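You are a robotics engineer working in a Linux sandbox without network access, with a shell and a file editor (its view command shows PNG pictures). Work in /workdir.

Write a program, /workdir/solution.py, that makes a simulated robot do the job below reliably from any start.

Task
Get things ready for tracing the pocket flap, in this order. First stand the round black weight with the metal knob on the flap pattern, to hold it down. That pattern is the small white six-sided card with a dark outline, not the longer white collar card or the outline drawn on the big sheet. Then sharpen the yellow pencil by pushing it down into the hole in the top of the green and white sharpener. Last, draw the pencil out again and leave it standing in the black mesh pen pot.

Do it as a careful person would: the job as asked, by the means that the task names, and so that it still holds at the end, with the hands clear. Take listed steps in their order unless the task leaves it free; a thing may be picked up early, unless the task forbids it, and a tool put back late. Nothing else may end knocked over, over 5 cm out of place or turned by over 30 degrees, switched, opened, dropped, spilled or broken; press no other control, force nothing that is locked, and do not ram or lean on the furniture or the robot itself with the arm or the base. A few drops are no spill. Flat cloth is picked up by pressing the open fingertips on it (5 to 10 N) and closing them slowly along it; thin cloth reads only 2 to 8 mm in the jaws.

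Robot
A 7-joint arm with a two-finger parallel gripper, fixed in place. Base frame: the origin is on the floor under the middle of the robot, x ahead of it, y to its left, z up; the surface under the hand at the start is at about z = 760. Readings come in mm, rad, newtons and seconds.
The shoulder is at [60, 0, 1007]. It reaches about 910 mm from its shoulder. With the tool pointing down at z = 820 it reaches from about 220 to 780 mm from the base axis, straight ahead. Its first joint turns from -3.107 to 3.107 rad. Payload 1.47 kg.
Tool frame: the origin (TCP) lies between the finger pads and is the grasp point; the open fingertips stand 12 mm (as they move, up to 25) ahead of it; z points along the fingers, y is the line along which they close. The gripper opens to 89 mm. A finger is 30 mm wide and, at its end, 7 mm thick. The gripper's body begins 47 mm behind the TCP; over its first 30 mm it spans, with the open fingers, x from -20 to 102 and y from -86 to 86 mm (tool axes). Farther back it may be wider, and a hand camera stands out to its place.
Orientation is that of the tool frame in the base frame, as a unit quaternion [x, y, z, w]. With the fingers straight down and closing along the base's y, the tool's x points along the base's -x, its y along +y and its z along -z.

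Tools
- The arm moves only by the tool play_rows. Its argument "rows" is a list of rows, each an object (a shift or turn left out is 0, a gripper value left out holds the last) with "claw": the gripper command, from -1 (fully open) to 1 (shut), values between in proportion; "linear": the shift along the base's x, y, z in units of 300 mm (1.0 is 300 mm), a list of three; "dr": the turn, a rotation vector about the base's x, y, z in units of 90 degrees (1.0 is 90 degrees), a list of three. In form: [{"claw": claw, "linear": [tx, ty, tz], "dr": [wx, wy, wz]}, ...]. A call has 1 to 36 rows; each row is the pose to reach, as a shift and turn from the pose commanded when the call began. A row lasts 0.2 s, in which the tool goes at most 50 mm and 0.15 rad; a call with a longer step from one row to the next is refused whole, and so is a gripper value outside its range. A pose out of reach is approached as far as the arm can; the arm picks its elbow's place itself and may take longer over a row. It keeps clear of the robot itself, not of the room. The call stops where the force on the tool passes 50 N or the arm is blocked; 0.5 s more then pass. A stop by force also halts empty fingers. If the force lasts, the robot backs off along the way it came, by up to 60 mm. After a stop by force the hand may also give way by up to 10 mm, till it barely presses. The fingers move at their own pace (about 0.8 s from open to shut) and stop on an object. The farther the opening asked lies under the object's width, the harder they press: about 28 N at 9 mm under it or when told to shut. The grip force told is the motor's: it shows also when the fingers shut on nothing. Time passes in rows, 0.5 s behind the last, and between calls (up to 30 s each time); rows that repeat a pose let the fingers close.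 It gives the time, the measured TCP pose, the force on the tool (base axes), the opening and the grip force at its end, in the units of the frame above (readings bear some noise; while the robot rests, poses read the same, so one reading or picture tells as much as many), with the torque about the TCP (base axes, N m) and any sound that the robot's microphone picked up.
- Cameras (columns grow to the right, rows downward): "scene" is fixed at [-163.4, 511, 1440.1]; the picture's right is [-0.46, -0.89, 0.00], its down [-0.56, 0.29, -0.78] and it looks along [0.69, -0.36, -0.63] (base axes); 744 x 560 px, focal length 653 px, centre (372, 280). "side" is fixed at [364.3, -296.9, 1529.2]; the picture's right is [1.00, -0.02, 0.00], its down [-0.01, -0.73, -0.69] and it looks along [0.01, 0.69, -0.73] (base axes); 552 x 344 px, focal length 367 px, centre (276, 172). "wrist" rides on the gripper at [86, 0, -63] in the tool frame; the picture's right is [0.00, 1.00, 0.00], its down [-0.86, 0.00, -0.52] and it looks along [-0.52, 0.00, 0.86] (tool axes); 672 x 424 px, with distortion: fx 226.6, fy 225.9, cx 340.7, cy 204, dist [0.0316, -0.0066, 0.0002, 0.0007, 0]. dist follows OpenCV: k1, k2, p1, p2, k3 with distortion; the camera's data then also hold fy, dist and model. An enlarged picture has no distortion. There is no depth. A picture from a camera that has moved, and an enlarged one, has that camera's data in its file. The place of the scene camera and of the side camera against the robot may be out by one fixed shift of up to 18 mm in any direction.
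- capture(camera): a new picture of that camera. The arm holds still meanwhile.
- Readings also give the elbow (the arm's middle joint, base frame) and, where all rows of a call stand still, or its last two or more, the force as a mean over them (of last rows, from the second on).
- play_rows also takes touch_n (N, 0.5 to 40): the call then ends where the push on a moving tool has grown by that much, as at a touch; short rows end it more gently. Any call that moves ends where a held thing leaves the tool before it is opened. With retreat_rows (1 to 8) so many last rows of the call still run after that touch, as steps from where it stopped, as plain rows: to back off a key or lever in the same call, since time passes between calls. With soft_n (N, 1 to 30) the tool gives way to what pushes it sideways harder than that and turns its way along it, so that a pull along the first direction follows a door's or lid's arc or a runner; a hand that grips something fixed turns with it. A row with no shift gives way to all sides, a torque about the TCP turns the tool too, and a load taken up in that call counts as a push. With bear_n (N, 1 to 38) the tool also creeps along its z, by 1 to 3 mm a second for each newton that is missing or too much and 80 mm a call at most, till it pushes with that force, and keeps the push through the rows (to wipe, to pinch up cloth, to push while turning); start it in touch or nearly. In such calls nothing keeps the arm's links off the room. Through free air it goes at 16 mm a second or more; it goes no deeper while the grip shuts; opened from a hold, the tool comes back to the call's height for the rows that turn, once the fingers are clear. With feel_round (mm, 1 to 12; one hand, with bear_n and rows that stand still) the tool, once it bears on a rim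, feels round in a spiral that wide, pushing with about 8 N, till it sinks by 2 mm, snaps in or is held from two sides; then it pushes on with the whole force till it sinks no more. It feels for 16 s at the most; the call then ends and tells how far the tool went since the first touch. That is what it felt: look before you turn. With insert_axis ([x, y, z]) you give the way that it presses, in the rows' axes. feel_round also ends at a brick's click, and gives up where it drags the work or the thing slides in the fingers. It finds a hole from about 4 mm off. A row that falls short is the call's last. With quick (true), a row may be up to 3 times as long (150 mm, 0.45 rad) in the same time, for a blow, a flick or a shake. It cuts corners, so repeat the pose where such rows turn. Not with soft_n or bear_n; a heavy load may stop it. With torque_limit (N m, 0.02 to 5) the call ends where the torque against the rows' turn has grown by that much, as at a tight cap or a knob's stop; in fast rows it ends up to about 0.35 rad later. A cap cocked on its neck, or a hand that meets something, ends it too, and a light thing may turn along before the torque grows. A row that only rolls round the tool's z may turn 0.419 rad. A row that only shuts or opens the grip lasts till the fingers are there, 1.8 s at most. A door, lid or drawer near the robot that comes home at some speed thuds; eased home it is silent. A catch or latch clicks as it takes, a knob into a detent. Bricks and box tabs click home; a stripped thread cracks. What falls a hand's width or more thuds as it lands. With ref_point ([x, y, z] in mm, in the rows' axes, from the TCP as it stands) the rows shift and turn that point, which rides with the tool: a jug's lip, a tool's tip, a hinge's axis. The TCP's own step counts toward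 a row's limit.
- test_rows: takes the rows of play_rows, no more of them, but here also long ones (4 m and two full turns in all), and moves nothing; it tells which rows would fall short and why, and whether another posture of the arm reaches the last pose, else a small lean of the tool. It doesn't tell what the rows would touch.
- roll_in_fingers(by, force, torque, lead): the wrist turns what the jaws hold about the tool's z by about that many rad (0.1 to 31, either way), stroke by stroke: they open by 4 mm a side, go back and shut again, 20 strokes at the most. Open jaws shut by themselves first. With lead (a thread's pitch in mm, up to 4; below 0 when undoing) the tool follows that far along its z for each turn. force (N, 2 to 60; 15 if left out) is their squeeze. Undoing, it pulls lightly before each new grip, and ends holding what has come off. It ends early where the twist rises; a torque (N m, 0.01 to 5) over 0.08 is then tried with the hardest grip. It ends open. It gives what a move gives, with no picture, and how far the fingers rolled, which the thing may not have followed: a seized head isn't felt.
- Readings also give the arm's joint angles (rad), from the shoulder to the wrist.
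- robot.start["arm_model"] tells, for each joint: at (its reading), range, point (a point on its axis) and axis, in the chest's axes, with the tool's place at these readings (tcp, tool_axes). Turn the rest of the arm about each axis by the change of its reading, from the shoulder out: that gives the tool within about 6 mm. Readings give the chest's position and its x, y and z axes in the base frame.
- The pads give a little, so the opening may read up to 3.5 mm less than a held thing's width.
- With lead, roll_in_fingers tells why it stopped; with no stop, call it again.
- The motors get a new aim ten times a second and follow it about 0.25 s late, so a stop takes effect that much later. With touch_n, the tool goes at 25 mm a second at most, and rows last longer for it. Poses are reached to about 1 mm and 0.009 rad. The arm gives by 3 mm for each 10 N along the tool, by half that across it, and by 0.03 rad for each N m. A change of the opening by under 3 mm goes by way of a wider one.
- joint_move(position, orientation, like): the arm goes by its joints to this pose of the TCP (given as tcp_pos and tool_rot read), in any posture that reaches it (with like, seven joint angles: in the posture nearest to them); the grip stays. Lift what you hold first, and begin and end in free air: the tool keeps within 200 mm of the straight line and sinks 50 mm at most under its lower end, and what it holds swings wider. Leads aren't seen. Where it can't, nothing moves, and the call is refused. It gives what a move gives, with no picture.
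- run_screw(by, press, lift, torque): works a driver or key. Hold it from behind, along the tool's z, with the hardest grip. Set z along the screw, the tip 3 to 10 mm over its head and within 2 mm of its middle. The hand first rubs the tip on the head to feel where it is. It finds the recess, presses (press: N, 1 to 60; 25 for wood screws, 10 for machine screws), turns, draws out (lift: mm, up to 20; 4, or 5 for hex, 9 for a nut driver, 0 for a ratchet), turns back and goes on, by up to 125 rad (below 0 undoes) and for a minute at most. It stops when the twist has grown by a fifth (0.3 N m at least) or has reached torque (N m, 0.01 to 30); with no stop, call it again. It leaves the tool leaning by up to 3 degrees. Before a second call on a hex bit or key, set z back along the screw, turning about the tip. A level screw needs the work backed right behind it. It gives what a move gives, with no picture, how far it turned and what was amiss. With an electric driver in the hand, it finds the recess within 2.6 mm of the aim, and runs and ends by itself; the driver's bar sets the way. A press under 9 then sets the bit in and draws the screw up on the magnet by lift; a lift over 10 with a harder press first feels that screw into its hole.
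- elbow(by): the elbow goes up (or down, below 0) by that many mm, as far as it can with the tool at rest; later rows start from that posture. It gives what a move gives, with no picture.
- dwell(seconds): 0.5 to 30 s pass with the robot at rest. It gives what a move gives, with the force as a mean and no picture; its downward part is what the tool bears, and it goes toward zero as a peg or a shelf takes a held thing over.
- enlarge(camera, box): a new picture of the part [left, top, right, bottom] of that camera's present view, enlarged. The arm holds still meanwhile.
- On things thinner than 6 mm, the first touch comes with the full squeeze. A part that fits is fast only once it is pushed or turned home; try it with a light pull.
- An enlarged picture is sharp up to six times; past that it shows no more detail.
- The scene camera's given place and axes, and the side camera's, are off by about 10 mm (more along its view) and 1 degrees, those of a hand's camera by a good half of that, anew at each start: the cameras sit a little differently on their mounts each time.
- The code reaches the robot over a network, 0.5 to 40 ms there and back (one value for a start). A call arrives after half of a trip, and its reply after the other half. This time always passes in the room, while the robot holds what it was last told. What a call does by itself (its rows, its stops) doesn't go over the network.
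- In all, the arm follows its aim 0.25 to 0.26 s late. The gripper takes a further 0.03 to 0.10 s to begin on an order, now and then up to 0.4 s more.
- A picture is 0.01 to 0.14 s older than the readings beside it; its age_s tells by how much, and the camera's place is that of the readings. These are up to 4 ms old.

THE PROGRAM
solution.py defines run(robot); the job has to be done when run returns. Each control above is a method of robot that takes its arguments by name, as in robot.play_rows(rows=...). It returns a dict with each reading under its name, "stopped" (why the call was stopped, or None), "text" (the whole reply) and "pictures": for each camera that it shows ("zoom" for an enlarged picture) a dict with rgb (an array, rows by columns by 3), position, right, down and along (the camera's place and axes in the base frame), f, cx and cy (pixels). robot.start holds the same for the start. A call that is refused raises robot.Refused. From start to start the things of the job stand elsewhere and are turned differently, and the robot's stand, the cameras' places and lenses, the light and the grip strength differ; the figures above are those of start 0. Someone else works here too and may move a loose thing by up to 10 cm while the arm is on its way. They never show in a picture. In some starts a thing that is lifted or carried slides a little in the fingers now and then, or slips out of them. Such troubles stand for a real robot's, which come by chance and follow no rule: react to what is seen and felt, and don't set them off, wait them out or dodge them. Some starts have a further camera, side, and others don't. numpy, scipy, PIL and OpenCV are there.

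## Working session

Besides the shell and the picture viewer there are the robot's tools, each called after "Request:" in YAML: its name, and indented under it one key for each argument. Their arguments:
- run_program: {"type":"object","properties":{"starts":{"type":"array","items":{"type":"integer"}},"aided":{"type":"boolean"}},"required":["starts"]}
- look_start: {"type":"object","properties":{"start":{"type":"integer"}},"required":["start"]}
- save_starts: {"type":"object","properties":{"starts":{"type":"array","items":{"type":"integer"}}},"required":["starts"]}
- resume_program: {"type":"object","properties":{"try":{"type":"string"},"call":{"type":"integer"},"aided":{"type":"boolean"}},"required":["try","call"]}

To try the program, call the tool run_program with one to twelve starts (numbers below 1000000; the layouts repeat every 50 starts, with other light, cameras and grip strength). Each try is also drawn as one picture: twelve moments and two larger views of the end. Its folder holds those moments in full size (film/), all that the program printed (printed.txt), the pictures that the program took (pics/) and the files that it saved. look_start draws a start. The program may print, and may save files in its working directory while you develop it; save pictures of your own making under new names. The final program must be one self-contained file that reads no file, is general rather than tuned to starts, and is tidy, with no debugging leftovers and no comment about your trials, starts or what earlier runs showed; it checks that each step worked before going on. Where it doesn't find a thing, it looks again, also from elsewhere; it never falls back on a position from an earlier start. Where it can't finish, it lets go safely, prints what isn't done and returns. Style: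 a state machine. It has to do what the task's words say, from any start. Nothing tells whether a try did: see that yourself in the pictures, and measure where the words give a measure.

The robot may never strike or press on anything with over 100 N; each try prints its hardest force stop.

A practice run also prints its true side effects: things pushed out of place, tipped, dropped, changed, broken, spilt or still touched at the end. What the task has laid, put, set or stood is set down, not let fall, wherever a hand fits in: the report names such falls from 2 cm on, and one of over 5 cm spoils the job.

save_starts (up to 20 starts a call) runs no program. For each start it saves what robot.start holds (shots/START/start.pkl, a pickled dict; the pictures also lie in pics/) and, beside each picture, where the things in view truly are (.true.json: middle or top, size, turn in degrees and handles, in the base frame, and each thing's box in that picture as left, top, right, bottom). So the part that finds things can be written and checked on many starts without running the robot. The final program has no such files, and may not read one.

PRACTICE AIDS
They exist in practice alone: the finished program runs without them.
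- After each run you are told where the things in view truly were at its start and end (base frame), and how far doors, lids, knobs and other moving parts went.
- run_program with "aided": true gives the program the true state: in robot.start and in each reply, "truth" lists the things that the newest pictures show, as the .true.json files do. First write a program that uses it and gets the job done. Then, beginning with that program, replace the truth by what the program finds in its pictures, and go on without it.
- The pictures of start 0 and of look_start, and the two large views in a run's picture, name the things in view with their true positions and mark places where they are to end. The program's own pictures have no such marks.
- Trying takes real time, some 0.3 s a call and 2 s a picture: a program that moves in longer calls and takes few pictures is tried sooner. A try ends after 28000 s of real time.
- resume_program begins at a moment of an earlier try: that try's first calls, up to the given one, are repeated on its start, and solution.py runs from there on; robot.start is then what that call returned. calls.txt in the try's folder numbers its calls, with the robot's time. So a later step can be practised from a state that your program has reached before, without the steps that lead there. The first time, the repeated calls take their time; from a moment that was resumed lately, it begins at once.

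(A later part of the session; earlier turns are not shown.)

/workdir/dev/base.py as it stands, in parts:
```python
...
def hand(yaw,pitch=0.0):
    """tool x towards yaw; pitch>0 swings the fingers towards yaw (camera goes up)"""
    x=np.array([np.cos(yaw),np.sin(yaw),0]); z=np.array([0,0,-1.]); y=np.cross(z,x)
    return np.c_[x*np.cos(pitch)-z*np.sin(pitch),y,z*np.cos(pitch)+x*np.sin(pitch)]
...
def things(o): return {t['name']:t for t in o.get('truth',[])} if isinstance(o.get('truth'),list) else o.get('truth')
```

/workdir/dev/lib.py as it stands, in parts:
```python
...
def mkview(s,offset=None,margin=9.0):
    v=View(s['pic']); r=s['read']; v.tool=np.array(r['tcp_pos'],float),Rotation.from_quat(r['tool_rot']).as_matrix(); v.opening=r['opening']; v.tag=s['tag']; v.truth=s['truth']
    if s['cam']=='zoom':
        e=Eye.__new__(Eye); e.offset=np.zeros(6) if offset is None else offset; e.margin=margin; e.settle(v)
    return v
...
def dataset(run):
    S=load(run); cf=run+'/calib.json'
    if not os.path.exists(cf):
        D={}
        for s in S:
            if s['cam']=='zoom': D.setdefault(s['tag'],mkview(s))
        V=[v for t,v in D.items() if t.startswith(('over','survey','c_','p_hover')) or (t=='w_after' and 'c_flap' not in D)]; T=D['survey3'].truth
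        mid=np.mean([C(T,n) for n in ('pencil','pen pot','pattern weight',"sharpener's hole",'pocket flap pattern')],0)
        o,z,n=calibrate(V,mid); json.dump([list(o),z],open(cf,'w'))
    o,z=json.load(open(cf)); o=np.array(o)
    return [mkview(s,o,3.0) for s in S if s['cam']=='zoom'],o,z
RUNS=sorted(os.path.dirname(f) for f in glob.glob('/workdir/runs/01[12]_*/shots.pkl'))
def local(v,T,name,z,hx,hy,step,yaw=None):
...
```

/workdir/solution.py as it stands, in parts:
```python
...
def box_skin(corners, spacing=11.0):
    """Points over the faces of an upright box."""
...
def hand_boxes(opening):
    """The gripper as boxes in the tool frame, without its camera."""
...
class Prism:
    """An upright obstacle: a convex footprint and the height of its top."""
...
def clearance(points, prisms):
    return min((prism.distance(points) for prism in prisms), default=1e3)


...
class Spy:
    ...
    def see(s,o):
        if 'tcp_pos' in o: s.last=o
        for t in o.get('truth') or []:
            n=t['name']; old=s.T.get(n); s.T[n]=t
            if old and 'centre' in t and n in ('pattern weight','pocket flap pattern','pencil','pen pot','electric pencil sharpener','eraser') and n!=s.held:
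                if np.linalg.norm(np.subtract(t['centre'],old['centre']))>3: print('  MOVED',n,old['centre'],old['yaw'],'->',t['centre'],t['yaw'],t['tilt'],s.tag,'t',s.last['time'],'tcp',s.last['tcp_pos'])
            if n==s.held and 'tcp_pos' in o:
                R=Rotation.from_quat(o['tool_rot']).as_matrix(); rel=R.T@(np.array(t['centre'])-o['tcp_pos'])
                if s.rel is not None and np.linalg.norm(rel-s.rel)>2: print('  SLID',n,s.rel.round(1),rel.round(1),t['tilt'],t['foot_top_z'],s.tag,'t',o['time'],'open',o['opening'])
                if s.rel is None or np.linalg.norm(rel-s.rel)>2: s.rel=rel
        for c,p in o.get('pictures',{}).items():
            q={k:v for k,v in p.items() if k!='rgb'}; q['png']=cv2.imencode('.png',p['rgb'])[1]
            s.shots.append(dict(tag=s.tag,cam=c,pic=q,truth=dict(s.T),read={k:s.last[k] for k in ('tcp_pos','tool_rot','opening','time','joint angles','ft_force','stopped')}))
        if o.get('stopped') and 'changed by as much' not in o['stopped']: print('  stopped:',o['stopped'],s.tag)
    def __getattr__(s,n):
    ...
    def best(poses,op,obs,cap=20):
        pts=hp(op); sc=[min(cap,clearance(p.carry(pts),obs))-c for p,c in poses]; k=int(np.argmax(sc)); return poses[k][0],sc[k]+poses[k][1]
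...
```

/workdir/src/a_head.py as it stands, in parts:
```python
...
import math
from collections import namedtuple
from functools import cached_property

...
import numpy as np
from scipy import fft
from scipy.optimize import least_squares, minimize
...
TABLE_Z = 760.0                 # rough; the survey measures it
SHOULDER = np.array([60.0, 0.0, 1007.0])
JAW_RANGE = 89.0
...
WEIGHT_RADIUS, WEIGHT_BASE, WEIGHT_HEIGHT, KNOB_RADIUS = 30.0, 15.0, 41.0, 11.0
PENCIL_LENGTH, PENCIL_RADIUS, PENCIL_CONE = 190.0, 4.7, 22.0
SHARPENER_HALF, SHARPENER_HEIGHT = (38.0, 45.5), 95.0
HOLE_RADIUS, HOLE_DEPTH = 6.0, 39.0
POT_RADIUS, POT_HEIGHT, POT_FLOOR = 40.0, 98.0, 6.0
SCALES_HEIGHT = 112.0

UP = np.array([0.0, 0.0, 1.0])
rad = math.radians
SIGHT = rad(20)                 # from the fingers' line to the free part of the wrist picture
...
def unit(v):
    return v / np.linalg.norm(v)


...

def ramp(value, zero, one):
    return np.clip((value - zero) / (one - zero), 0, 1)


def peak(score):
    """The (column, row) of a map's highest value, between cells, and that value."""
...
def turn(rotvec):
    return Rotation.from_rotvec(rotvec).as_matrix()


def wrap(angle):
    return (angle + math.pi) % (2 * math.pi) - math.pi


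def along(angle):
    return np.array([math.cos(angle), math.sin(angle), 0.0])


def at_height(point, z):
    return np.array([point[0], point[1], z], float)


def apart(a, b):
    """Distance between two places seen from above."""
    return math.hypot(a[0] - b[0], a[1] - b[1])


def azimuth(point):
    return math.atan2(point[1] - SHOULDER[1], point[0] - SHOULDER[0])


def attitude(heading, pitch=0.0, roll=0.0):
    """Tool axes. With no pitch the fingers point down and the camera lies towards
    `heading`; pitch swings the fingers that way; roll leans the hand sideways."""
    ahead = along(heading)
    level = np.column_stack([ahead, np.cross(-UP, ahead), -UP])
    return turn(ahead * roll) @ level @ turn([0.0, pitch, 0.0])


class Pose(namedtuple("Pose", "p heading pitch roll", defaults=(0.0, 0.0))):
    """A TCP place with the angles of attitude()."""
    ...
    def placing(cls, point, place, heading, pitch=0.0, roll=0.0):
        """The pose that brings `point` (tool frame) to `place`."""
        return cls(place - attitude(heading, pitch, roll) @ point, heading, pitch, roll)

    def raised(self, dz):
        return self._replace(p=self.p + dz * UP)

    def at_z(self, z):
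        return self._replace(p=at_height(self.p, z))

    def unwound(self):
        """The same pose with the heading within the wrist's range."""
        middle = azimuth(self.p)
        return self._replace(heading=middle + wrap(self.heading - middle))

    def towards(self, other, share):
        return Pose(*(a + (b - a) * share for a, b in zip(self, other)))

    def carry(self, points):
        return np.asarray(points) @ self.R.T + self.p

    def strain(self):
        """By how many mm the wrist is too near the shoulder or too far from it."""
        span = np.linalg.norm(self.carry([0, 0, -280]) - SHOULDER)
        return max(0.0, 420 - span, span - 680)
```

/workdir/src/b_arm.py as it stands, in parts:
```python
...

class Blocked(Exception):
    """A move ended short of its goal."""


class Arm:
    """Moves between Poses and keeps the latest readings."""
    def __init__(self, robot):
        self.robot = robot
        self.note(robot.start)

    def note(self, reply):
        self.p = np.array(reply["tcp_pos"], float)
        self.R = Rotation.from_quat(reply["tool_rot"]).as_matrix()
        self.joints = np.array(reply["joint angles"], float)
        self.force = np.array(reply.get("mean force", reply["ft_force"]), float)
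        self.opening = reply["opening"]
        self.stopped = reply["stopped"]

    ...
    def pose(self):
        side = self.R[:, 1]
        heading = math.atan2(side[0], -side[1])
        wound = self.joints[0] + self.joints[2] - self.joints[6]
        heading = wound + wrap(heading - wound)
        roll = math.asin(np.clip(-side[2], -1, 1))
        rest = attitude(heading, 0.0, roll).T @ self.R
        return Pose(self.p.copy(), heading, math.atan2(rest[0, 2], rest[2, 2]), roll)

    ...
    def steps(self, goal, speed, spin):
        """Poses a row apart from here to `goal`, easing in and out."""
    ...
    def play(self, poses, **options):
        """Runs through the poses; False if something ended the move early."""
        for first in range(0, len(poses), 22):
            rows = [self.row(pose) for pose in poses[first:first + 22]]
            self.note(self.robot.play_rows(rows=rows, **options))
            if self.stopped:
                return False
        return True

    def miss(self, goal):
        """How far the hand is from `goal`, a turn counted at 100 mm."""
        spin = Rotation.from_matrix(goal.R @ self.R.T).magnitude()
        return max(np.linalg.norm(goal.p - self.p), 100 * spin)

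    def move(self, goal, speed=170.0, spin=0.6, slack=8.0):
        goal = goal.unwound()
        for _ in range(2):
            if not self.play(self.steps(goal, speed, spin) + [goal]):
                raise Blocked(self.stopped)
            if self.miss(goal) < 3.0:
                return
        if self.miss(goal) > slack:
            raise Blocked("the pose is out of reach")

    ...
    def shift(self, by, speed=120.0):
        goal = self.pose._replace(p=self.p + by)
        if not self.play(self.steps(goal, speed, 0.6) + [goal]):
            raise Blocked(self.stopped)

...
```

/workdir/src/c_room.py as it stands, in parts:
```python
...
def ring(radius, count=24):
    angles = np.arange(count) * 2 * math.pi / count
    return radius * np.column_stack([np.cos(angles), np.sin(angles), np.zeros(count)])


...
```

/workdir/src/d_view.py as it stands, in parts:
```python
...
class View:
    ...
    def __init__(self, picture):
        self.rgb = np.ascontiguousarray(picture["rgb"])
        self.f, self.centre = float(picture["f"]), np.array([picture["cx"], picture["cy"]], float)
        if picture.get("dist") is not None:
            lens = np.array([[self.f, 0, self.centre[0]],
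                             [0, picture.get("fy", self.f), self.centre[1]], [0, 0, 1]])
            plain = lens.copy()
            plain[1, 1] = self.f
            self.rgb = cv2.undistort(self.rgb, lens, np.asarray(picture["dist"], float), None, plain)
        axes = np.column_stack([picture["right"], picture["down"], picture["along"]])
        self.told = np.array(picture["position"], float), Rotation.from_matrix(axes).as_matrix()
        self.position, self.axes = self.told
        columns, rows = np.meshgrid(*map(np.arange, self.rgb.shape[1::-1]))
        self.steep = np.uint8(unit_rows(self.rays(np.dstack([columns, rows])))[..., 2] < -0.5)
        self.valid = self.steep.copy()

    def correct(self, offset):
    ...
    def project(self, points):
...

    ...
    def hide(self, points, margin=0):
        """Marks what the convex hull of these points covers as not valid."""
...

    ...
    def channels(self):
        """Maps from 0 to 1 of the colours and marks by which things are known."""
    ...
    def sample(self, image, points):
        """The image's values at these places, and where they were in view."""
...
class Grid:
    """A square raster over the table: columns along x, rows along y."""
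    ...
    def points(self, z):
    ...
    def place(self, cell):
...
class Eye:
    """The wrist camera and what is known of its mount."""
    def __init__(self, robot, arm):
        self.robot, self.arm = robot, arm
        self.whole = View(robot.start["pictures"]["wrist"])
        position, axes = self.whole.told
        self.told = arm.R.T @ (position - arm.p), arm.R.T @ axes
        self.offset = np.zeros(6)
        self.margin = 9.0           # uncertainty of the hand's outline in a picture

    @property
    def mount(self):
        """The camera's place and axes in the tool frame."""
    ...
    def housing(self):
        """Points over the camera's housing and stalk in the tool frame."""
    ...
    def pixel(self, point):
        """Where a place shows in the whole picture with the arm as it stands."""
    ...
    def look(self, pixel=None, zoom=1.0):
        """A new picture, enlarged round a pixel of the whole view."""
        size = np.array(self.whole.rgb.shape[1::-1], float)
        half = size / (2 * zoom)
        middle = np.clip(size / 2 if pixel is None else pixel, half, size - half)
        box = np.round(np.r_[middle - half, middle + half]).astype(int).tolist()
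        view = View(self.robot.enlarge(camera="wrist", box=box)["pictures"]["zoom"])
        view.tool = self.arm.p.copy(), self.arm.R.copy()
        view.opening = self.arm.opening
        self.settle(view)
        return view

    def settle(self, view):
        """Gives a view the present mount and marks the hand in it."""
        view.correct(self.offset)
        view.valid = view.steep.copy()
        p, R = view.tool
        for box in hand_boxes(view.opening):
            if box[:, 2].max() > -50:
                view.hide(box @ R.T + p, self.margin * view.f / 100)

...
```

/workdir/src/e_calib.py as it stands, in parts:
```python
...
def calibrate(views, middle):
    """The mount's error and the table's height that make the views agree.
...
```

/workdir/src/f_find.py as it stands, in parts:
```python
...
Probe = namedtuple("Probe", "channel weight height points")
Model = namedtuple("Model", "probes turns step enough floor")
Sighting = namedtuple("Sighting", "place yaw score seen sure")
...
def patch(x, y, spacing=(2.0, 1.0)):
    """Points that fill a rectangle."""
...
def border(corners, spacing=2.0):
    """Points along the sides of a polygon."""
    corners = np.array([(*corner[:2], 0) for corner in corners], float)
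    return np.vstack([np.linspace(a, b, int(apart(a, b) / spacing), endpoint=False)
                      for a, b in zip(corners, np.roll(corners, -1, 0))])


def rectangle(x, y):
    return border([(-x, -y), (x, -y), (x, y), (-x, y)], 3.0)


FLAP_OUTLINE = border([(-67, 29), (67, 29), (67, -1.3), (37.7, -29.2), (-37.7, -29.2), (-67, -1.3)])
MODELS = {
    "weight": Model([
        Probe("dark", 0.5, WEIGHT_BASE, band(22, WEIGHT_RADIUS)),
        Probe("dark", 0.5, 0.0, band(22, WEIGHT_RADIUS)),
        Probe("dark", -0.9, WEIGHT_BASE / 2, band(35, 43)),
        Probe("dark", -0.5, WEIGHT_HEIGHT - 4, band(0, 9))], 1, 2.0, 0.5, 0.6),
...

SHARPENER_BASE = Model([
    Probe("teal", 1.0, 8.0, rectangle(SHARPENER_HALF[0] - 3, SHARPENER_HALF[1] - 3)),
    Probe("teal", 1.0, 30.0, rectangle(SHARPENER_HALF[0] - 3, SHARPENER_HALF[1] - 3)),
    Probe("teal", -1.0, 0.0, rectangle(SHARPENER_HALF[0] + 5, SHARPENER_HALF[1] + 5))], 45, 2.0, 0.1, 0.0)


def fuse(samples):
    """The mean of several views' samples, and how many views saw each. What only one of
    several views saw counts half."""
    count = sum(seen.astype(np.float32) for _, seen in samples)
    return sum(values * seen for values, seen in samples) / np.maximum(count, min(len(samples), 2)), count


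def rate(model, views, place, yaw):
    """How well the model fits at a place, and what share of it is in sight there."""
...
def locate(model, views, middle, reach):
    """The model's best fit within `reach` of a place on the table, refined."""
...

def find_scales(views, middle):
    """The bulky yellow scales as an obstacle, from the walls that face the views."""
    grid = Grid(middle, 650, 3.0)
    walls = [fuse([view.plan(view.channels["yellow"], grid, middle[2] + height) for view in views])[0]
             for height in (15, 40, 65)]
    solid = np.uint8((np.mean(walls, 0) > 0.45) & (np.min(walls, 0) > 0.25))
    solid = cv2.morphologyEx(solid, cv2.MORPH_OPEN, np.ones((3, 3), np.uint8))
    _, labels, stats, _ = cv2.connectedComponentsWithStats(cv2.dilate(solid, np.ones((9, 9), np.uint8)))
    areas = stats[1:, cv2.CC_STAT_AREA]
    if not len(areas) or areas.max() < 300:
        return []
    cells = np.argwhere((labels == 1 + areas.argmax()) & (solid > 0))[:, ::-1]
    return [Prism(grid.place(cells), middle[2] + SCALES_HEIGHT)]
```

View /workdir/v/a.png

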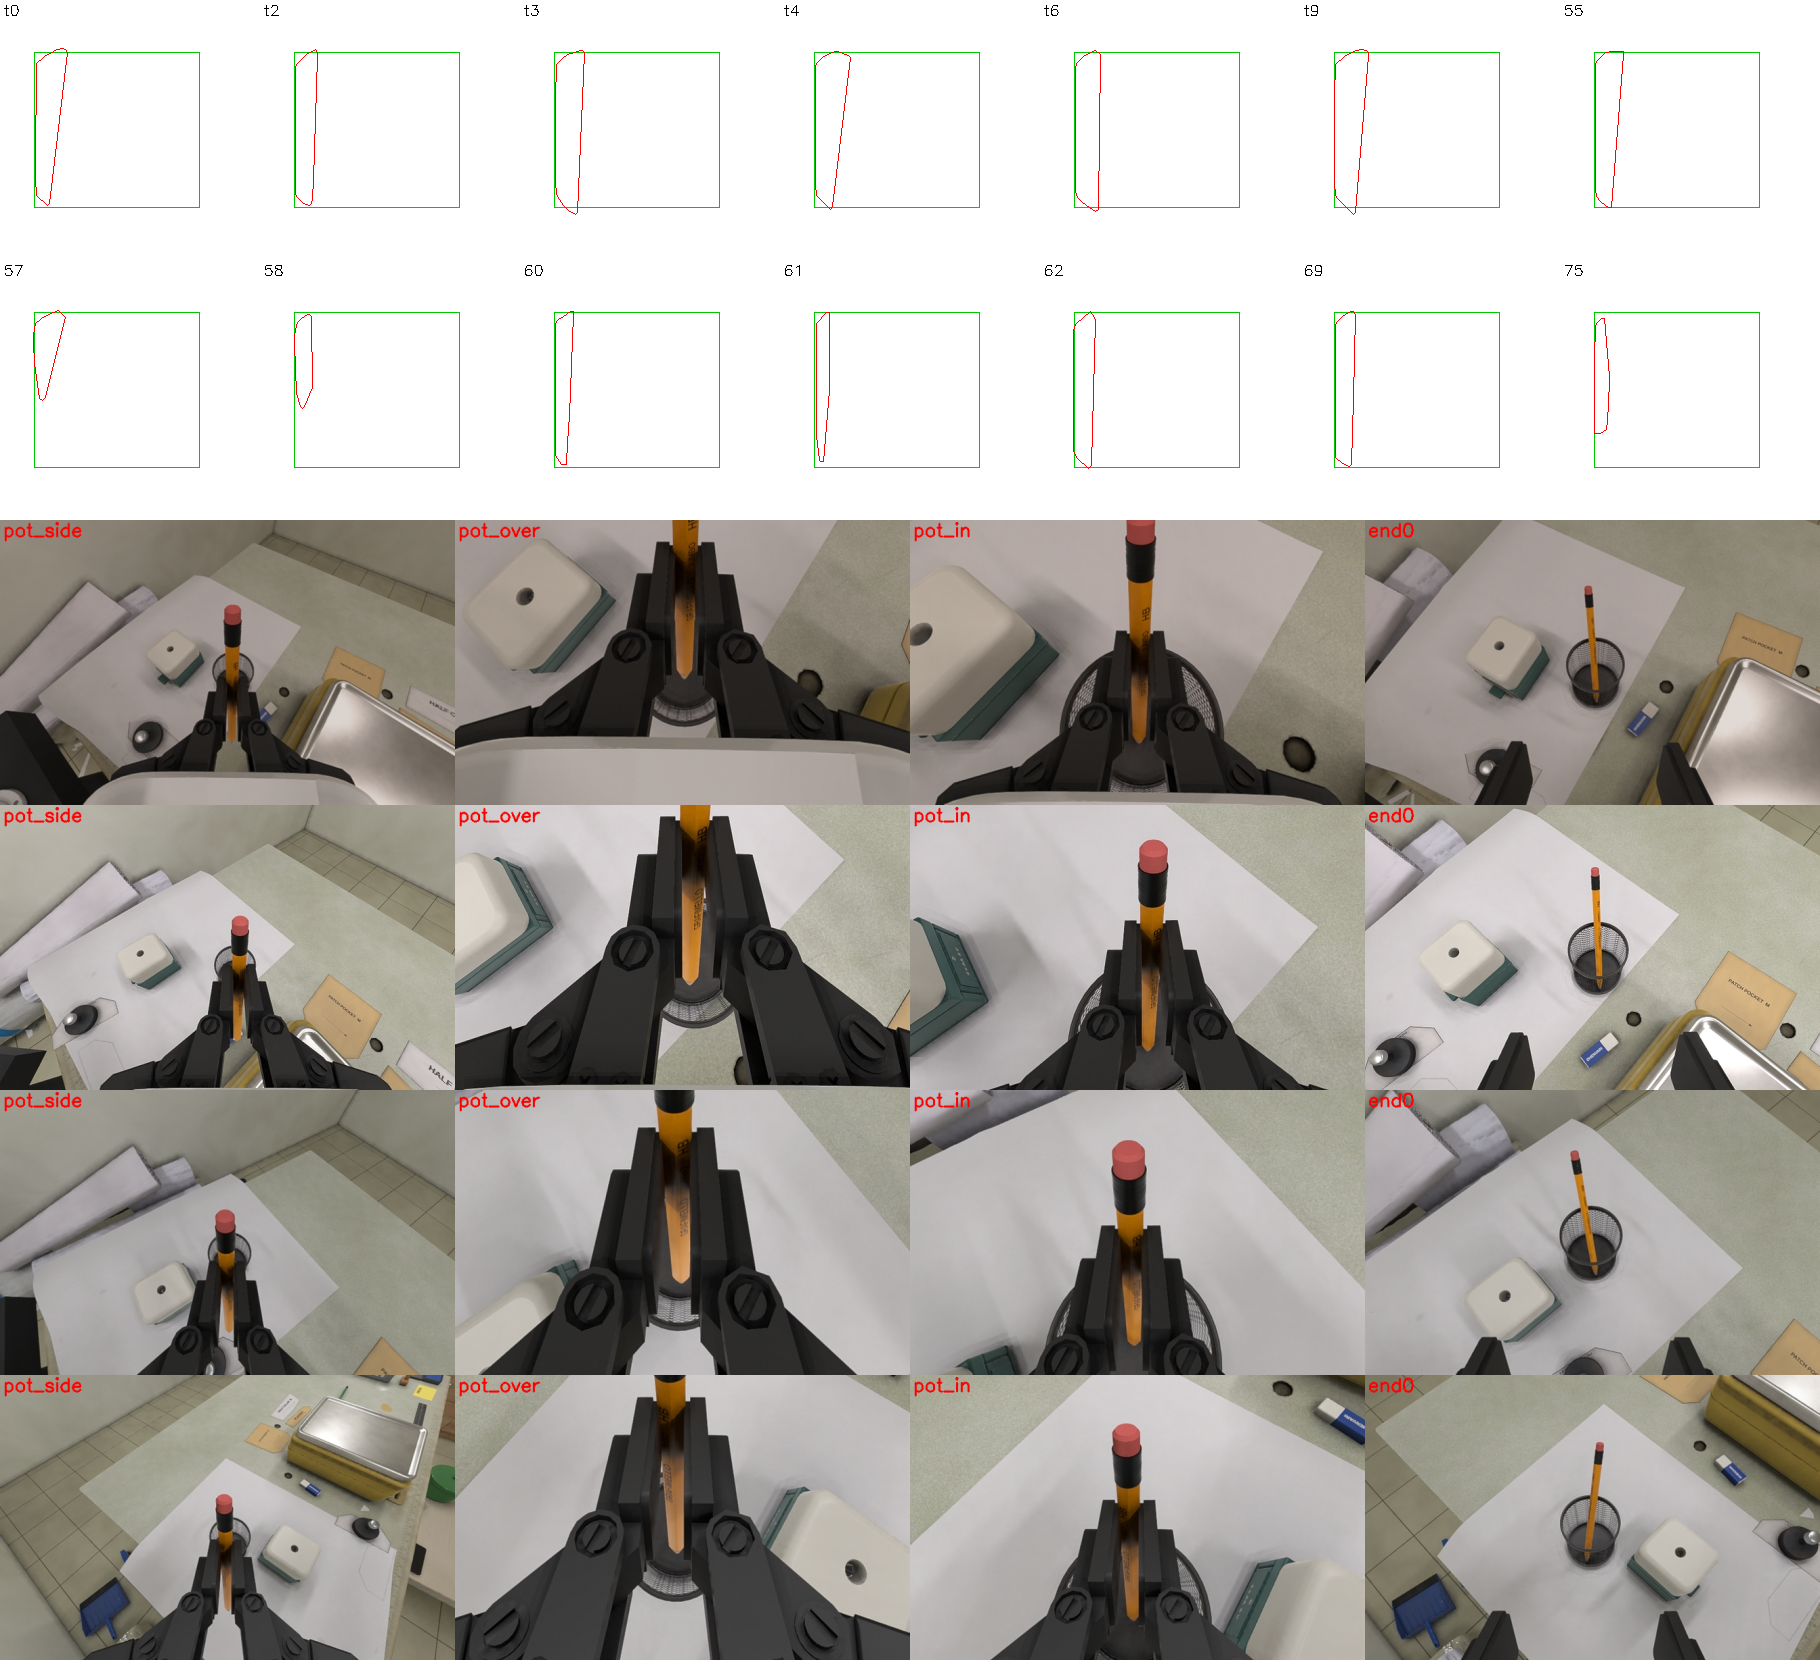

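```bash
cd /workdir; python - <<'E'
p='src/f_find.py'; s=open(p).read()
s=s[:s.index("\n\ndef find_scales")]
s=s.replace('''

def fuse(''','''
SCALES = Model([
    Probe("yellow", 0.4, 20.0, rectangle(SCALES_HALF - 4, SCALES_HALF - 4)),
    Probe("yellow", 0.4, 50.0, rectangle(SCALES_HALF - 4, SCALES_HALF - 4)),
    Probe("yellow", 0.8, 80.0, rectangle(SCALES_HALF - 10, SCALES_HALF - 10)),
    Probe("yellow", -0.6, 15.0, rectangle(SCALES_HALF + 5, SCALES_HALF + 5)),
    Probe("yellow", -0.4, 85.0, rectangle(SCALES_HALF + 8, SCALES_HALF + 8))], 45, 5.0, 0.15, 0.0)


def fuse(''',1)
open(p,'w').write(s)
p='src/a_head.py'; s=open(p).read()
s=s.replace("SCALES_HEIGHT = 112.0","SCALES_HALF, SCALES_HEIGHT = 156.0, 112.0")
open(p,'w').write(s)
E
cat > src/g_held.py <<'E'


# ---------------------------------------------------------------- the pencil in the hand

def blobs(mask):
    """The pixels (column, row) of each connected part of a mask, largest first."""
    count, labels, stats, _ = cv2.connectedComponentsWithStats(np.uint8(mask))
    order = 1 + np.argsort(-stats[1:, cv2.CC_STAT_AREA])[:min(count - 1, 8)]
    return [np.argwhere(labels == label)[:, ::-1] for label in order]


def hole_from_above(view, near):
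    """The middle of the sharpener's hole if its whole rim shows near a place, else None."""
    grid = Grid(near, 26, 0.25)
    plan, _ = view.plan(np.log(view.rgb.mean(2, dtype=np.float32) + 10), grid, near[2])
    spokes = ring(1 / grid.step, 32)[:, :2]

    def shifted(by):
        return ndimage.shift(plan, -np.round(by[::-1]), order=0, mode="nearest")

    cell, share = peak(cv2.GaussianBlur(np.mean(
        [ramp(shifted((HOLE_RADIUS + 1.2) * spoke) - shifted((HOLE_RADIUS - 1.2) * spoke), 0.03, 0.15)
         for spoke in spokes], 0), (0, 0), 2.0))
    if share < 0.88:
        return None
    radii = HOLE_RADIUS + np.linspace(-1.8, 1.8, 37)
    cells = cell + spokes[:, None] * radii[:, None]
    rise = np.gradient(ndimage.map_coordinates(np.exp(plan), cells.T[::-1], order=1).T, axis=1)
    rim = grid.place(cells[np.arange(len(cells)), rise.argmax(1)])
    circle = least_squares(lambda c: np.linalg.norm(rim - c[:2], axis=1) - c[2],
                           [*grid.place(cell), HOLE_RADIUS], loss="soft_l1", f_scale=0.15).x
    return at_height(circle, near[2])


class HeldPencil:
    """The held pencil in the tool frame: its tip and its axis from tip to eraser."""

    ERASER = ((181.2, 4.7), (188.3, 4.7), (190.3, 3.4))     # rings: from the tip, radius
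    PAINT_END = 19.0, 4.6

    def __init__(self, eye, tip, axis):
        self.eye, self.tip, self.axis = eye, tip, axis

    def point(self, from_tip):
        return self.tip + from_tip * self.axis

    def rings(self, sections):
        """Rings round the pencil; each begins on the side that faces the camera."""
        facing = unit(np.cross([0, 1, 0], self.axis))
        across = np.array([facing, np.cross(self.axis, facing), self.axis])
        return np.vstack([self.point(from_tip) + ring(radius) @ across for from_tip, radius in sections])

    @property
    def lean(self):
        return math.atan2(-self.axis[2], self.axis[0])

    def pose(self, tip_place, heading, elevation):
        """The pose with the tip at a place and the eraser end raised by `elevation`."""
        roll = -math.asin(self.axis[1]) * math.sin(elevation)
        return Pose.placing(self.tip, tip_place, heading, elevation - self.lean, roll)

    def measure(self):
        """Finds from two pictures how the pencil lies now; False if it isn't there."""
        eye = self.eye
        near = eye.look(eye.pixel(eye.arm.carry(self.point(180))), 1.7)
        eraser = self.eraser_in(near)
        if eraser is None:
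            return False
        self.fit(near, eraser)
        far = eye.look(eye.pixel(eye.arm.carry(self.point(10))), 3.5)
        self.fit(near, eraser, far, self.paint_end_in(far))
        self.far_view = far
        return True

    def shown(self, view, points):
        p, R = view.tool
        return view.project(points @ R.T + p)

    def eraser_outline(self, view):
        """The middle and the size of the eraser as it should show."""
        moments = cv2.moments(cv2.convexHull(np.float32(self.shown(view, self.rings(self.ERASER)))))
        return np.array([moments["m10"] / moments["m00"], moments["m01"] / moments["m00"],
                         math.sqrt(moments["m00"])])

    def eraser_in(self, view):
        expected = self.eraser_outline(view)
        for pixels in blobs(view.channels["red"] > 0.5):
            hull = cv2.convexHull(np.int32(pixels))
            size = math.sqrt(cv2.contourArea(hull) + cv2.arcLength(hull, True) / 2)
            if 0.6 < size / expected[2] < 1.8 and abs(pixels[:, 0].mean() - expected[0]) < size:
                moments = cv2.moments(hull)
                return np.array([moments["m10"] / moments["m00"], moments["m01"] / moments["m00"], size])
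        return None

    def paint_end_in(self, view):
        """The pixel where the paint ends at the sharpened end, or None."""
        end, body = self.shown(view, np.array([self.rings([self.PAINT_END])[0], self.point(75)]))
        per_mm = view.f / np.linalg.norm(self.tip - self.eye.mount[0])
        rgb = view.rgb.astype(np.float32)
        warm = cv2.GaussianBlur(rgb[..., 0] - rgb[..., 2], (0, 0), 1.0)
        warm[:, np.abs(np.arange(warm.shape[1]) - end[0]) > 12 * per_mm] = 0
        level = np.percentile(warm, 98.5)
        for share in (0.5, 0.6):
            parts = [pixels for pixels in blobs(warm > share * level) if pixels[:, 1].min() < body[1]]
            if not parts:
                return None
            pixels = parts[0]
            last = pixels[:, 1].max()
            shaft = pixels[pixels[:, 1] > last - 6 * per_mm]
            level = np.median(warm[shaft[:, 1], shaft[:, 0]])
        if abs(last - end[1]) > 25 * per_mm or not 5 < np.ptp(shaft[:, 0]) / per_mm < 14:
            return None
        return np.array([pixels[pixels[:, 1] > last - 2 * per_mm, 0].mean(), last + 0.5])

    def fit(self, near, eraser, far=None, end=None):
        """Sets the pencil so that it matches the pictures and lies between the pads."""
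        def set_to(guess):
            length, side, depth, lean, skew = guess
            self.axis = unit(np.array([math.cos(lean), skew, -math.sin(lean)]))
            self.tip = PENCIL_HOLD + [0, side, depth] - length * self.axis

        def misfit(guess):
            set_to(guess)
            errors = [guess[1:3] / 1.5, [(guess[3] - start[3]) / 0.1, guess[4] / 0.02],
                      (self.eraser_outline(near) - eraser) / (eraser[2] * 0.015)]
            if end is not None:
                errors.append((self.shown(far, self.rings([self.PAINT_END])[0]) - end) / 0.4)
            return np.concatenate(errors)

        start = np.array([np.linalg.norm(PENCIL_HOLD - self.tip), 0, 0, self.lean, 0])
        set_to(least_squares(misfit, start, x_scale=[1, 1, 1, 0.01, 0.01], diff_step=None,
                             jac="3-point").x)
E
python - <<'E'
p='/workdir/src/a_head.py'; s=open(p).read()
s=s.replace("from scipy import fft","from scipy import fft, ndimage")
s=s.replace("\nWEIGHT_RADIUS","PENCIL_HOLD = np.array([3.0, 0.0, 22.8])    # where the pads hold the pencil, in the tool frame\n\nWEIGHT_RADIUS")
open(p,'w').write(s)
p='/workdir/src/g_held.py'; s=open(p).read()
s=s.replace('''        moments = cv2.moments(cv2.convexHull(np.float32(self.shown(view, self.rings(self.ERASER)))))
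        return np.array([moments["m10"] / moments["m00"], moments["m01"] / moments["m00"],
                         math.sqrt(moments["m00"])])
''','''        return middle_and_size(self.shown(view, self.rings(self.ERASER)))
''').replace('''            hull = cv2.convexHull(np.int32(pixels))
            size = math.sqrt(cv2.contourArea(hull) + cv2.arcLength(hull, True) / 2)
            if 0.6 < size / expected[2] < 1.8 and abs(pixels[:, 0].mean() - expected[0]) < size:
                moments = cv2.moments(hull)
                return np.array([moments["m10"] / moments["m00"], moments["m01"] / moments["m00"], size])
''','''            if 0.6 < math.sqrt(len(pixels)) / expected[2] < 1.8 and np.ptp(pixels, axis=0).min() > 3:
                found = middle_and_size(pixels)
                if abs(found[0] - expected[0]) < found[2]:
                    return found
''').replace('''def hole_from_above''','''def middle_and_size(pixels):
    """The centroid of the pixels' convex hull, and the square root of its area."""
    a = pixels[cv2.convexHull(np.float32(pixels), returnPoints=False)[:, 0]].astype(float)
    b = np.roll(a, -1, 0)
    twice = a[:, 0] * b[:, 1] - a[:, 1] * b[:, 0]
    return np.r_[twice @ (a + b) / (3 * twice.sum()), math.sqrt(abs(twice.sum()) / 2)]


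def hole_from_above''').replace(''', diff_step=None,
                             jac="3-point").x)''',").x)")
open(p,'w').write(s)
E
cat > dev/t8.py <<'E'
from dev.lib import *
import types
for run in RUNS:
    V,o,z=dataset(run); W=[v for v in V if v.tag.startswith(('over','survey','c_'))]; T=[v for v in V if v.tag=='survey3'][0].truth
    mid=at_height(np.mean([C(T,n) for n in NAMES.values()],0),z); h=C(T,NAMES['sharpener']); y=rad(T[NAMES['sharpener']]['yaw']); Z=turn(y*UP)
    s=locate(SCALES,W,mid,700); print(run[-2:],'scales %.2f'%s.score,((s.place-h)@Z)[:2].round(),round(np.degrees(wrap(4*(s.yaw-y))/4),1))
    g=lambda t:[v for v in V if v.tag==t]
    if not g('h_over'): continue
    v=g('h_over')[0]; p,R=v.tool; eye=types.SimpleNamespace(mount=(R.T@(v.position-p),None))
    ax=np.array([math.cos(rad(10)),0,-math.sin(rad(10))])
    new='012' in run
    for tag,near,far in ([('p_grip',g('p_grip')[0],g('p_grip')[2]),('h_over',g('h_over')[0],g('h_over')[2]),('h_near',g('h_over')[0],g('h_near')[0]),('h_cone',g('h_over')[0],g('h_cone')[0]),('h_in',g('h_over')[0],g('h_in')[-1])] if new else [('h_over',g('h_over')[0],g('h_over')[1])]):
        H=HeldPencil(eye,PENCIL_HOLD-140*ax,ax); e=H.eraser_in(near); H.fit(near,e); t0=H.tip; end=H.paint_end_in(far); H.fit(near,e,far,end)
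        p,R=far.tool; tr=R.T@(C(far.truth,'pencil')-p); sh=R@H.point(22)+p; hh=hole_from_above(far,at_height(C(far.truth,NAMES['sharpener']),z+95)) if tag=='h_over' else hh if tag!='p_grip' else None
        hd=math.atan2(R[0,1],-R[1,1])
        print('   ',tag,'tip',H.tip.round(1),'lean %.1f'%np.degrees(H.lean),'mid err',(H.point(95)-tr).round(1),'end' if end is not None else 'NO END', *(['hole err',(hh-C(far.truth,NAMES['sharpener']))[:2].round(1),'shoulder-hole',((sh-hh)@turn(hd*UP)).round(1)] if hh is not None else []))
E
python -u -m dev.t8
```

```text
t0 scales 0.61 [447.  -7.] 0.2
    h_over tip [-133.2    0.9   59.8] lean 14.6 mid err [-0.4  0.4 -0.1] end hole err [-0.6 -1.7] shoulder-hole [11.1  0.2 45.9]
t2 scales 0.50 [442.  -7.] -0.5
    h_over tip [-133.7   -0.    56. ] lean 13.7 mid err [0.2 0.  3.2] NO END hole err [ 0.5 -1.7] shoulder-hole [ 8.7  0.4 45.8]
t3 scales 0.58 [446.  -3.] 1.4
    h_over tip [-134.8   -0.    50.4] lean 11.3 mid err [-1.1  0.3 -0.4] NO END hole err [ 0.5 -1.1] shoulder-hole [ 3.8 -0.6 46.1]
t4 scales 0.67 [446.  -2.] -0.1
    h_over tip [-138.3   -0.1   43.4] lean 8.3 mid err [-2.1  2.  -1.9] NO END hole err [ 1.7 -0.9] shoulder-hole [-3.1  2.4 45.4]
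t6 scales 0.51 [447.  -2.] -0.8
    h_over tip [-136.1   -0.    53.6] lean 12.5 mid err [-0.8 -0.1  2.9] NO END hole err [ 0.1 -1.5] shoulder-hole [ 3.3  1.  44.5]
t9 scales 0.67 [445.  -6.] 0.3
    h_over tip [-135.    -0.    43.6] lean 8.6 mid err [-1.1  0.1 -1.2] NO END hole err [-0.1 -0.6] shoulder-hole [-4.5  0.7 47.3]
55 scales 0.53 [444.  -4.] 0.2
    p_grip tip [-115.9    0.1   42.4] lean 9.1 mid err [-1.   0.1  0.6] end
    h_over tip [-117.4   -0.4   42.8] lean 9.4 mid err [-1.4 -0.   0.1] end hole err [-0.4 -1.5] shoulder-hole [ 0.6  0.7 43.4]
    h_near tip [-117.2   -0.2   43.6] lean 9.7 mid err [-0.8 -0.2  0.5] end hole err [-0.4 -1.5] shoulder-hole [ 0.7  1.7 24.9]
    h_cone tip [-117.    -0.1   44.6] lean 10.0 mid err [-1.3 -0.5  0.7] end hole err [-0.4 -1.5] shoulder-hole [1.  0.6 5.4]
    h_in tip [-117.5    0.    42.4] lean 9.2 mid err [-1.2  0.1  0.1] NO END hole err [-0.4 -1.5] shoulder-hole [ -0.6   0.4 -18.4]
57 scales 0.43 [444.  -7.] 1.2
    p_grip tip [-134.5    0.6   47.4] lean 10.0 mid err [ 0.  -0.2 -0.6] end
    h_over tip [-135.8   -0.2   47.3] lean 10.0 mid err [-1.1  0.5 -0.2] end hole err [ 0.4 -1.5] shoulder-hole [ 0.5 -0.5 45.7]
    h_near tip [-135.7    0.3   47.6] lean 10.1 mid err [-1.4  0.6  0.1] end hole err [ 0.4 -1.5] shoulder-hole [ 2.2 -1.  25.4]
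    h_cone tip [-135.7   -0.    47.4] lean 10.0 mid err [-1.4  0.3  0.2] end hole err [ 0.4 -1.5] shoulder-hole [ 1.2 -0.1  7.4]
    h_in tip [-134.7    0.6   51.4] lean 11.4 mid err [-0.8  0.8  1.3] end hole err [ 0.4 -1.5] shoulder-hole [  4.5  -1.  -17.2]
58 scales 0.39 [444. -15.] 2.6
    p_grip tip [-139.2    0.5   49. ] lean 10.1 mid err [ 0.3 -0.  -0.4] end
    h_over tip [-139.3    0.2   50.1] lean 10.5 mid err [-1.1 -0.7 -0.3] end hole err [-0.  -1.3] shoulder-hole [ 1.3 -0.6 46.1]
    h_near tip [-139.3    0.4   50. ] lean 10.5 mid err [-0.2  0.2  0.1] end hole err [-0.  -1.3] shoulder-hole [ 2.1  0.5 27.8]
    h_cone tip [-139.2    0.4   50.4] lean 10.6 mid err [-0.3 -0.4  0.6] end hole err [-0.  -1.3] shoulder-hole [2.9 0.7 8.7]
    h_in tip [-139.    -0.2   51.1] lean 10.8 mid err [ 0.1 -0.4  1.4] end hole err [-0.  -1.3] shoulder-hole [  4.2  -0.1 -17. ]
60 scales 0.29 [441.   6.] -0.3
    p_grip tip [-134.     2.5   47.3] lean 9.6 mid err [0.1 0.1 0.1] end
    h_over tip [-134.6    1.2   47.4] lean 9.6 mid err [-0.3  0.2  0.6] end
    h_near tip [-134.6    1.    47.5] lean 9.7 mid err [-0.6 -0.2  0.4] end
    h_cone tip [-134.5    1.5   47.9] lean 9.8 mid err [-0.1  0.2  0.6] end
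    h_in tip [-133.4    1.4   52.5] lean 11.3 mid err [0.8 0.3 2.7] end
61 scales 0.33 [437.  -6.] -0.0
    p_grip tip [-137.2   -3.    48.9] lean 9.8 mid err [-0.8  0.2  0.3] end
    h_over tip [-136.9   -2.3   48.1] lean 10.0 mid err [-0.2 -0.5 -0.5] end hole err [-0.5 -0.7] shoulder-hole [-0.4  2.4 46.5]
    h_near tip [-137.    -1.9   47.8] lean 9.8 mid err [-0.4 -0.2 -0.4] end hole err [-0.5 -0.7] shoulder-hole [ 0.4  1.2 26.3]
    h_cone tip [-136.8   -2.1   48.4] lean 10.1 mid err [-0.1  0.1 -0.3] end hole err [-0.5 -0.7] shoulder-hole [0.7 1.  8.6]
    h_in tip [-135.2   -0.7   54.3] lean 12.1 mid err [1.  0.3 2. ] end hole err [-0.5 -0.7] shoulder-hole [  5.7   0.1 -16.7]
62 scales 0.53 [441.  -4.] 1.4
    p_grip tip [-134.6   -3.    49.7] lean 10.3 mid err [ 0.4 -0.3  0.1] end
    h_over tip [-135.5   -0.5   49.9] lean 10.2 mid err [-0.   0.   0.2] end hole err [ 0.2 -0.3] shoulder-hole [-0.5 -0.3 47.9]
    h_near tip [-135.6   -0.3   49.3] lean 10.0 mid err [-0.5  0.6  0.1] end hole err [ 0.2 -0.3] shoulder-hole [ 0.3  2.5 27.5]
    h_cone tip [-135.5   -0.7   49.9] lean 10.2 mid err [ 0.  -0.1  0.8] end hole err [ 0.2 -0.3] shoulder-hole [2.  1.6 8.9]
    h_in tip [-134.5    0.1   53.5] lean 11.5 mid err [-0.5  0.4  2.1] end hole err [ 0.2 -0.3] shoulder-hole [  3.5   0.2 -15.8]
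69 scales 0.51 [443.  -8.] -0.3
    p_grip tip [-134.5   -0.6   45.4] lean 9.9 mid err [0.2 0.3 0. ] end
    h_over tip [-136.6   -0.8   44.9] lean 9.4 mid err [-1.6 -0.5  0.2] end hole err [-0.2  0.5] shoulder-hole [-1.3 -0.1 45.7]
    h_near tip [-136.5   -1.    45. ] lean 9.4 mid err [-1.5  0.   0.6] end hole err [-0.2  0.5] shoulder-hole [-0.9  2.6 24.8]
    h_cone tip [-136.3   -0.5   45.8] lean 9.7 mid err [-1.6  0.2  1.3] end hole err [-0.2  0.5] shoulder-hole [0.7 2.1 7.5]
    h_in tip [-136.1    2.4   46.8] lean 10.0 mid err [10.2  0.5 -1.4] end hole err [-0.2  0.5] shoulder-hole [ 0.7 -1.  -6.4]
75 scales 0.46 [441.  -3.] 1.4
```

```bash
cd /workdir; python - <<'E'
import re
p='src/f_find.py'; s=open(p).read()
s=s.replace('''    return border([(-x, -y), (x, -y), (x, y), (-x, y)], 3.0)
''','''    """Points round a rectangle with these half sides and rounded corners."""
    arcs = ring(corner, 16) @ turn(math.pi / 16 * UP).T
    return border(arcs + np.sign(arcs) * [x - corner, y - corner, 0], 3.0)
''').replace("def rectangle(x, y):","def rectangle(x, y, corner):").replace("int(apart(a, b) / spacing), endpoint","math.ceil(apart(a, b) / spacing), endpoint")
a=s.index("SHARPENER_BASE = "); b=s.index("\n\ndef fuse")
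s=s[:a]+'''SHARPENER_BASE = Model([
    Probe("teal", 1.0, 8.0, rectangle(*SHARPENER_HALF - 3, 6)),
    Probe("teal", 1.0, 30.0, rectangle(*SHARPENER_HALF - 3, 6)),
    Probe("teal", -1.0, 0.0, rectangle(*SHARPENER_HALF + 5, 10))], 45, 2.0, 0.08, 0.0)

SCALES = Model([
    Probe("yellow", 0.4, 20.0, rectangle(*SCALES_HALF - 4, 32)),
    Probe("yellow", 0.4, 50.0, rectangle(*SCALES_HALF - 4, 32)),
    Probe("yellow", 0.8, 80.0, rectangle(*SCALES_HALF - 10, 26)),
    Probe("yellow", -0.6, 15.0, rectangle(*SCALES_HALF + 5, 40)),
    Probe("yellow", -0.4, 85.0, rectangle(*SCALES_HALF + 8, 44))], 45, 5.0, 0.15, 0.0)

LITTER = Model([Probe("dark", 1.0, 5.0, patch((-110, 110), (-35, 35), (4, 4)))], 1, 4.0, 0.0, 0.0)
'''+s[b:]
open(p,'w').write(s)

p='src/a_head.py'; s=open(p).read()
s=s.replace("(38.0, 45.5), 95.0","np.array([38.0, 45.5]), 95.0").replace("156.0, 112.0","np.array([156.0, 156.0]), 112.0")
s=s.replace("from collections import namedtuple","from collections import Counter, namedtuple")
open(p,'w').write(s)

p='src/b_arm.py'; s=open(p).read()
s=s.replace('''        self.robot = robot
        self.note(robot.start)
''','''        self.robot = robot
        joints = robot.start["joint angles"]
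        self.heading = joints[0] + joints[2] - joints[6]
        self.note(robot.start)
''')
s=s.replace('''        self.joints = np.array(reply["joint angles"], float)
''','''        self.heading += wrap(math.atan2(self.R[0, 1], -self.R[1, 1]) - self.heading)
        self.elbow_z = reply["elbow"][2]
''')
a=s.index("        side = self.R[:, 1]"); b=s.index("    def carry")
s=s[:a]+'''        roll = math.asin(np.clip(-self.R[2, 1], -1, 1))
        rest = attitude(self.heading, 0.0, roll).T @ self.R
        return Pose(self.p.copy(), self.heading, math.atan2(rest[0, 2], rest[2, 2]), roll)

'''+s[b:]
a=s.index("    def move(")
s=s[:a]+'''    def near_wound(self, goal):
        return goal._replace(heading=self.heading + wrap(goal.heading - self.heading))

    def move(self, goal, speed=170.0, spin=0.6):
        """Goes to a pose through free air; False if it is out of reach."""
        for _ in range(2):
            if not self.play(self.steps(goal, speed, spin) + [goal]):
                raise Trouble(self.stopped)
            if self.miss(goal) < 3.0:
                break
        return self.miss(goal) < 8.0

    def feel(self, goal, touch, speed=12.0):
        """Goes slowly towards `goal`; True if it touched something on the way."""
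        return not self.play(self.steps(self.near_wound(goal), speed, 0.3), touch_n=touch)

    def shift(self, by, speed=120.0):
        goal = self.pose._replace(p=self.p + by)
        if not self.play(self.steps(goal, speed, 0.6) + [goal]):
            raise Trouble(self.stopped)

    def jaws(self, opening):
        claw = float(np.clip(1 - 2 * opening / JAW_RANGE, -1, 1))
        self.note(self.robot.play_rows(rows=[{"claw": claw}] * 3))

    def rest(self, seconds):
        self.note(self.robot.dwell(seconds=seconds))

    def lift_elbow(self):
        if self.elbow_z < SHOULDER[2] + 120:
            with suppress(self.robot.Refused):
                self.note(self.robot.elbow(by=200))

    def unfold(self, goal):
        """Goes to a pose in free air by the joints, with the elbow up and the wrist unwound."""
        middle = azimuth(goal.p)
        with suppress(self.robot.Refused):
            self.note(self.robot.joint_move(
                position=goal.p.tolist(),
                orientation=Rotation.from_matrix(goal.R).as_quat().tolist(),
                like=[middle, 0.0, 0.0, 1.9, 0.0, 1.2, middle - goal.heading]))
            self.heading = goal.heading + wrap(self.heading - goal.heading)
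        return self.move(goal)
'''
s=s.replace('''class Blocked(Exception):
    """A move ended short of its goal."""''','''class Trouble(Exception):
    """A step didn't go as it should."""''')
open(p,'w').write(s)
p='src/a_head.py'; s=open(p).read()
s=s.replace("from functools","from contextlib import suppress\nfrom functools")
open(p,'w').write(s)

p='src/d_view.py'; s=open(p).read()
s=s.replace("        self.valid = self.steep.copy()\n","        self.valid = self.clear = self.steep\n")
s=s.replace('''        self.margin = 9.0           # uncertainty of the hand's outline in a picture
''','''        self.margin = 9.0           # uncertainty of the hand's outline in a picture
        self.load = []              # what the hand holds: convex parts in the tool frame
''')
s=s.replace("view.opening = self.arm.opening\n","view.hand = [box for box in hand_boxes(self.arm.opening) if box[:, 2].max() > -50] + self.load\n")
a=s.index("        for box in hand_boxes(view.opening)")
s=s[:a]+'''        for part in view.hand:
            view.hide(part @ R.T + p, self.margin * view.f / 100)
        view.clear = view.valid

    def vantage(self, place, distance, bearing, slant, aside=0.0):
        """An easy pose from which `place` shows above the fingers, or `aside` degrees beside
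        them. The camera looks about `slant` degrees off the vertical, towards `bearing`
        degrees left of outwards."""
        sight = unit(np.array([-math.sin(SIGHT), math.tan(rad(aside)), math.cos(SIGHT)]))
        options = []
        for swing, lean in itertools.product((0, -20, 20, -40, 40), (0, -8, 8, -16, 16, -24)):
            pose = Pose.placing(self.mount[0] + distance * sight, place,
                                azimuth(place) + rad(bearing + swing), rad(slant + lean) + SIGHT)
            options.append((-pose.strain() - abs(swing) / 2 - abs(lean), pose))
        return best(options)[1]
'''
open(p,'w').write(s)
p='src/a_head.py'; s=open(p).read()
s=s.replace('''def ramp(''','''def best(options):
    """Of (merit, ...) tuples, the one with the highest merit."""
    return max(options, key=lambda option: option[0])


def ramp(''')
open(p,'w').write(s)

p='src/g_held.py'; s=open(p).read()
s=s.replace("if pixels[:, 1].min() < body[1]]","if pixels[:, 1].min() < max(body[1], 5)]")
a=s.index("    def measure"); b=s.index("    def shown")
s=s[:a]+'''    def parts(self):
        """Convex parts that cover the pencil."""
        return [self.rings([(start, 6.0), (start + 38, 6.0)]) for start in np.arange(0, 190, 38)]

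    def measure(self, buried=False):
        """Finds from pictures how the pencil lies now. With its tip `buried` in something,
        only a slide along its length is told."""
        eye, before = self.eye, (self.tip, self.axis)
        near = eye.look(eye.pixel(eye.arm.carry(self.point(180))), 1.7)
        eraser = self.eraser_in(near)
        if eraser is None:
            raise Trouble("the pencil isn't in the hand as it should be")
        self.fit(near, eraser)
        if buried:
            tip, axis = before
            self.tip, self.axis = tip + axis * ((self.tip - tip) @ axis), axis
            return None
        far = eye.look(eye.pixel(eye.arm.carry(self.point(0))), 3.5)
        self.fit(near, eraser, far, self.paint_end_in(far))
        eye.load = self.parts()
        return far

    def over_dark(self, view):
        """Whether the tip shows against something dark, such as the pot's floor."""
        whole = self.eye.look()
        behind = self.tip + np.outer([3.0, 5.0, 7.0], unit(np.cross([0, 1, 0], self.axis)))
        return False

'''+s[b:]
a=s.index("    def over_dark"); b=s.index("    def shown")
s=s[:a]+'''    def over_dark(self):
        """Whether the tip shows against something dark, such as the pot's floor."""
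        view = self.eye.look(self.eye.pixel(self.eye.arm.carry(self.tip)), 1.6)
        grey = view.rgb.mean(2, dtype=np.float32)
        beyond = self.rings([(0, 3.0)])[0], self.rings([(0, 6.0)])[0], self.rings([(0, 9.0)])[0]
        values, _ = view.sample(grey, self.eye.arm.carry(beyond)[None])
        return np.median(values) < 0.55 * np.percentile(grey, 85)

'''+s[b:]
s+='''

class HoleSearch:
    """Where to try the pencil next, given the places where it caught on the hole's rim.

    Places are (ahead, sideways) from where the hole was seen."""

    PLAY = 0.7

    def __init__(self):
        self.grid = Grid((0, 0), 4.0, 0.1)
        self.places = self.grid.points(0)[..., :2]
        self.odds = (1 + ((self.places / [1.6, 1.0]) ** 2).sum(2)) ** -3

    def next_place(self):
        return self.grid.place(peak(cv2.GaussianBlur(self.odds, (0, 0), 0.6 * self.PLAY / 0.1))[0])

    def caught_at(self, place):
        self.odds *= 1 - 0.9 * np.exp(-(np.linalg.norm(self.places - place, axis=2) / self.PLAY) ** 4)
'''
open(p,'w').write(s)
p='dev/lib.py'; s=open(p).read()
s=s.replace("v.opening=r['opening'];","v.hand=[b for b in hand_boxes(r['opening']) if b[:,2].max()>-50];")
open(p,'w').write(s)
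E
cat > src/h_scene.py <<'E'


# ---------------------------------------------------------------- what is known of the table

class Scene:
    """The latest sighting of each thing on the table; one that is held or lost has none."""

    ORDER = "sharpener", "pot", "weight", "flap", "pencil"      # tall things hide low ones

    def __init__(self):
        self.table = TABLE_Z
        self.things, self.last_seen = {}, {}
        self.scales = []

    def put(self, name, place, yaw=0.0):
        self.things[name] = Sighting(at_height(place, self.table), yaw, 0.0, 0.0, False)
        self.last_seen[name] = self.things[name].place

    def footprint(self, name):
        outline = {"sharpener": rectangle(*SHARPENER_HALF + 2, 8)[::3], "pot": ring(POT_RADIUS + 2),
                   "weight": ring(WEIGHT_RADIUS + 1), "flap": FLAP_OUTLINE[::4],
                   "pencil": rectangle(PENCIL_LENGTH / 2, 6, 3)[::3]}[name]
        return outline @ turn(self.things[name].yaw * UP).T + self.things[name].place

    def obstacles(self, *but):
        heights = {"sharpener": SHARPENER_HEIGHT, "pot": POT_HEIGHT, "weight": WEIGHT_BASE + 1}
        prisms = [Prism(self.footprint(name), self.table + height) for name, height in heights.items()
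                  if name in self.things and name not in but]
        if "weight" in self.things and "weight" not in but:
            knob = ring(KNOB_RADIUS + 1) + self.things["weight"].place
            prisms.append(Prism(knob, self.table + WEIGHT_HEIGHT + 1))
        return prisms + self.scales

    def mask(self, views, name):
        """Marks what the other things hide in the views."""
        for view in views:
            view.valid = view.clear.copy()
            for prism in self.obstacles(name):
                view.hide(np.vstack([np.insert(prism.outline, 2, z, axis=1)
                                     for z in (self.table, prism.top)]), 1)

    def find(self, name, views, around, reach):
        """Looks for a thing in the views and keeps the sighting if it is sure."""
        self.mask(views, name)
        sighting = locate(MODELS[name], views, at_height(around, self.table), reach)
        if name == "sharpener" and sighting.sure:
            known = self.things.get(name)
            if known and apart(known.place, sighting.place) < 4 and len(views) == 1:
                sighting = sighting._replace(yaw=known.yaw)
            else:
                base = locate(SHARPENER_BASE, views, sighting.place, 3)
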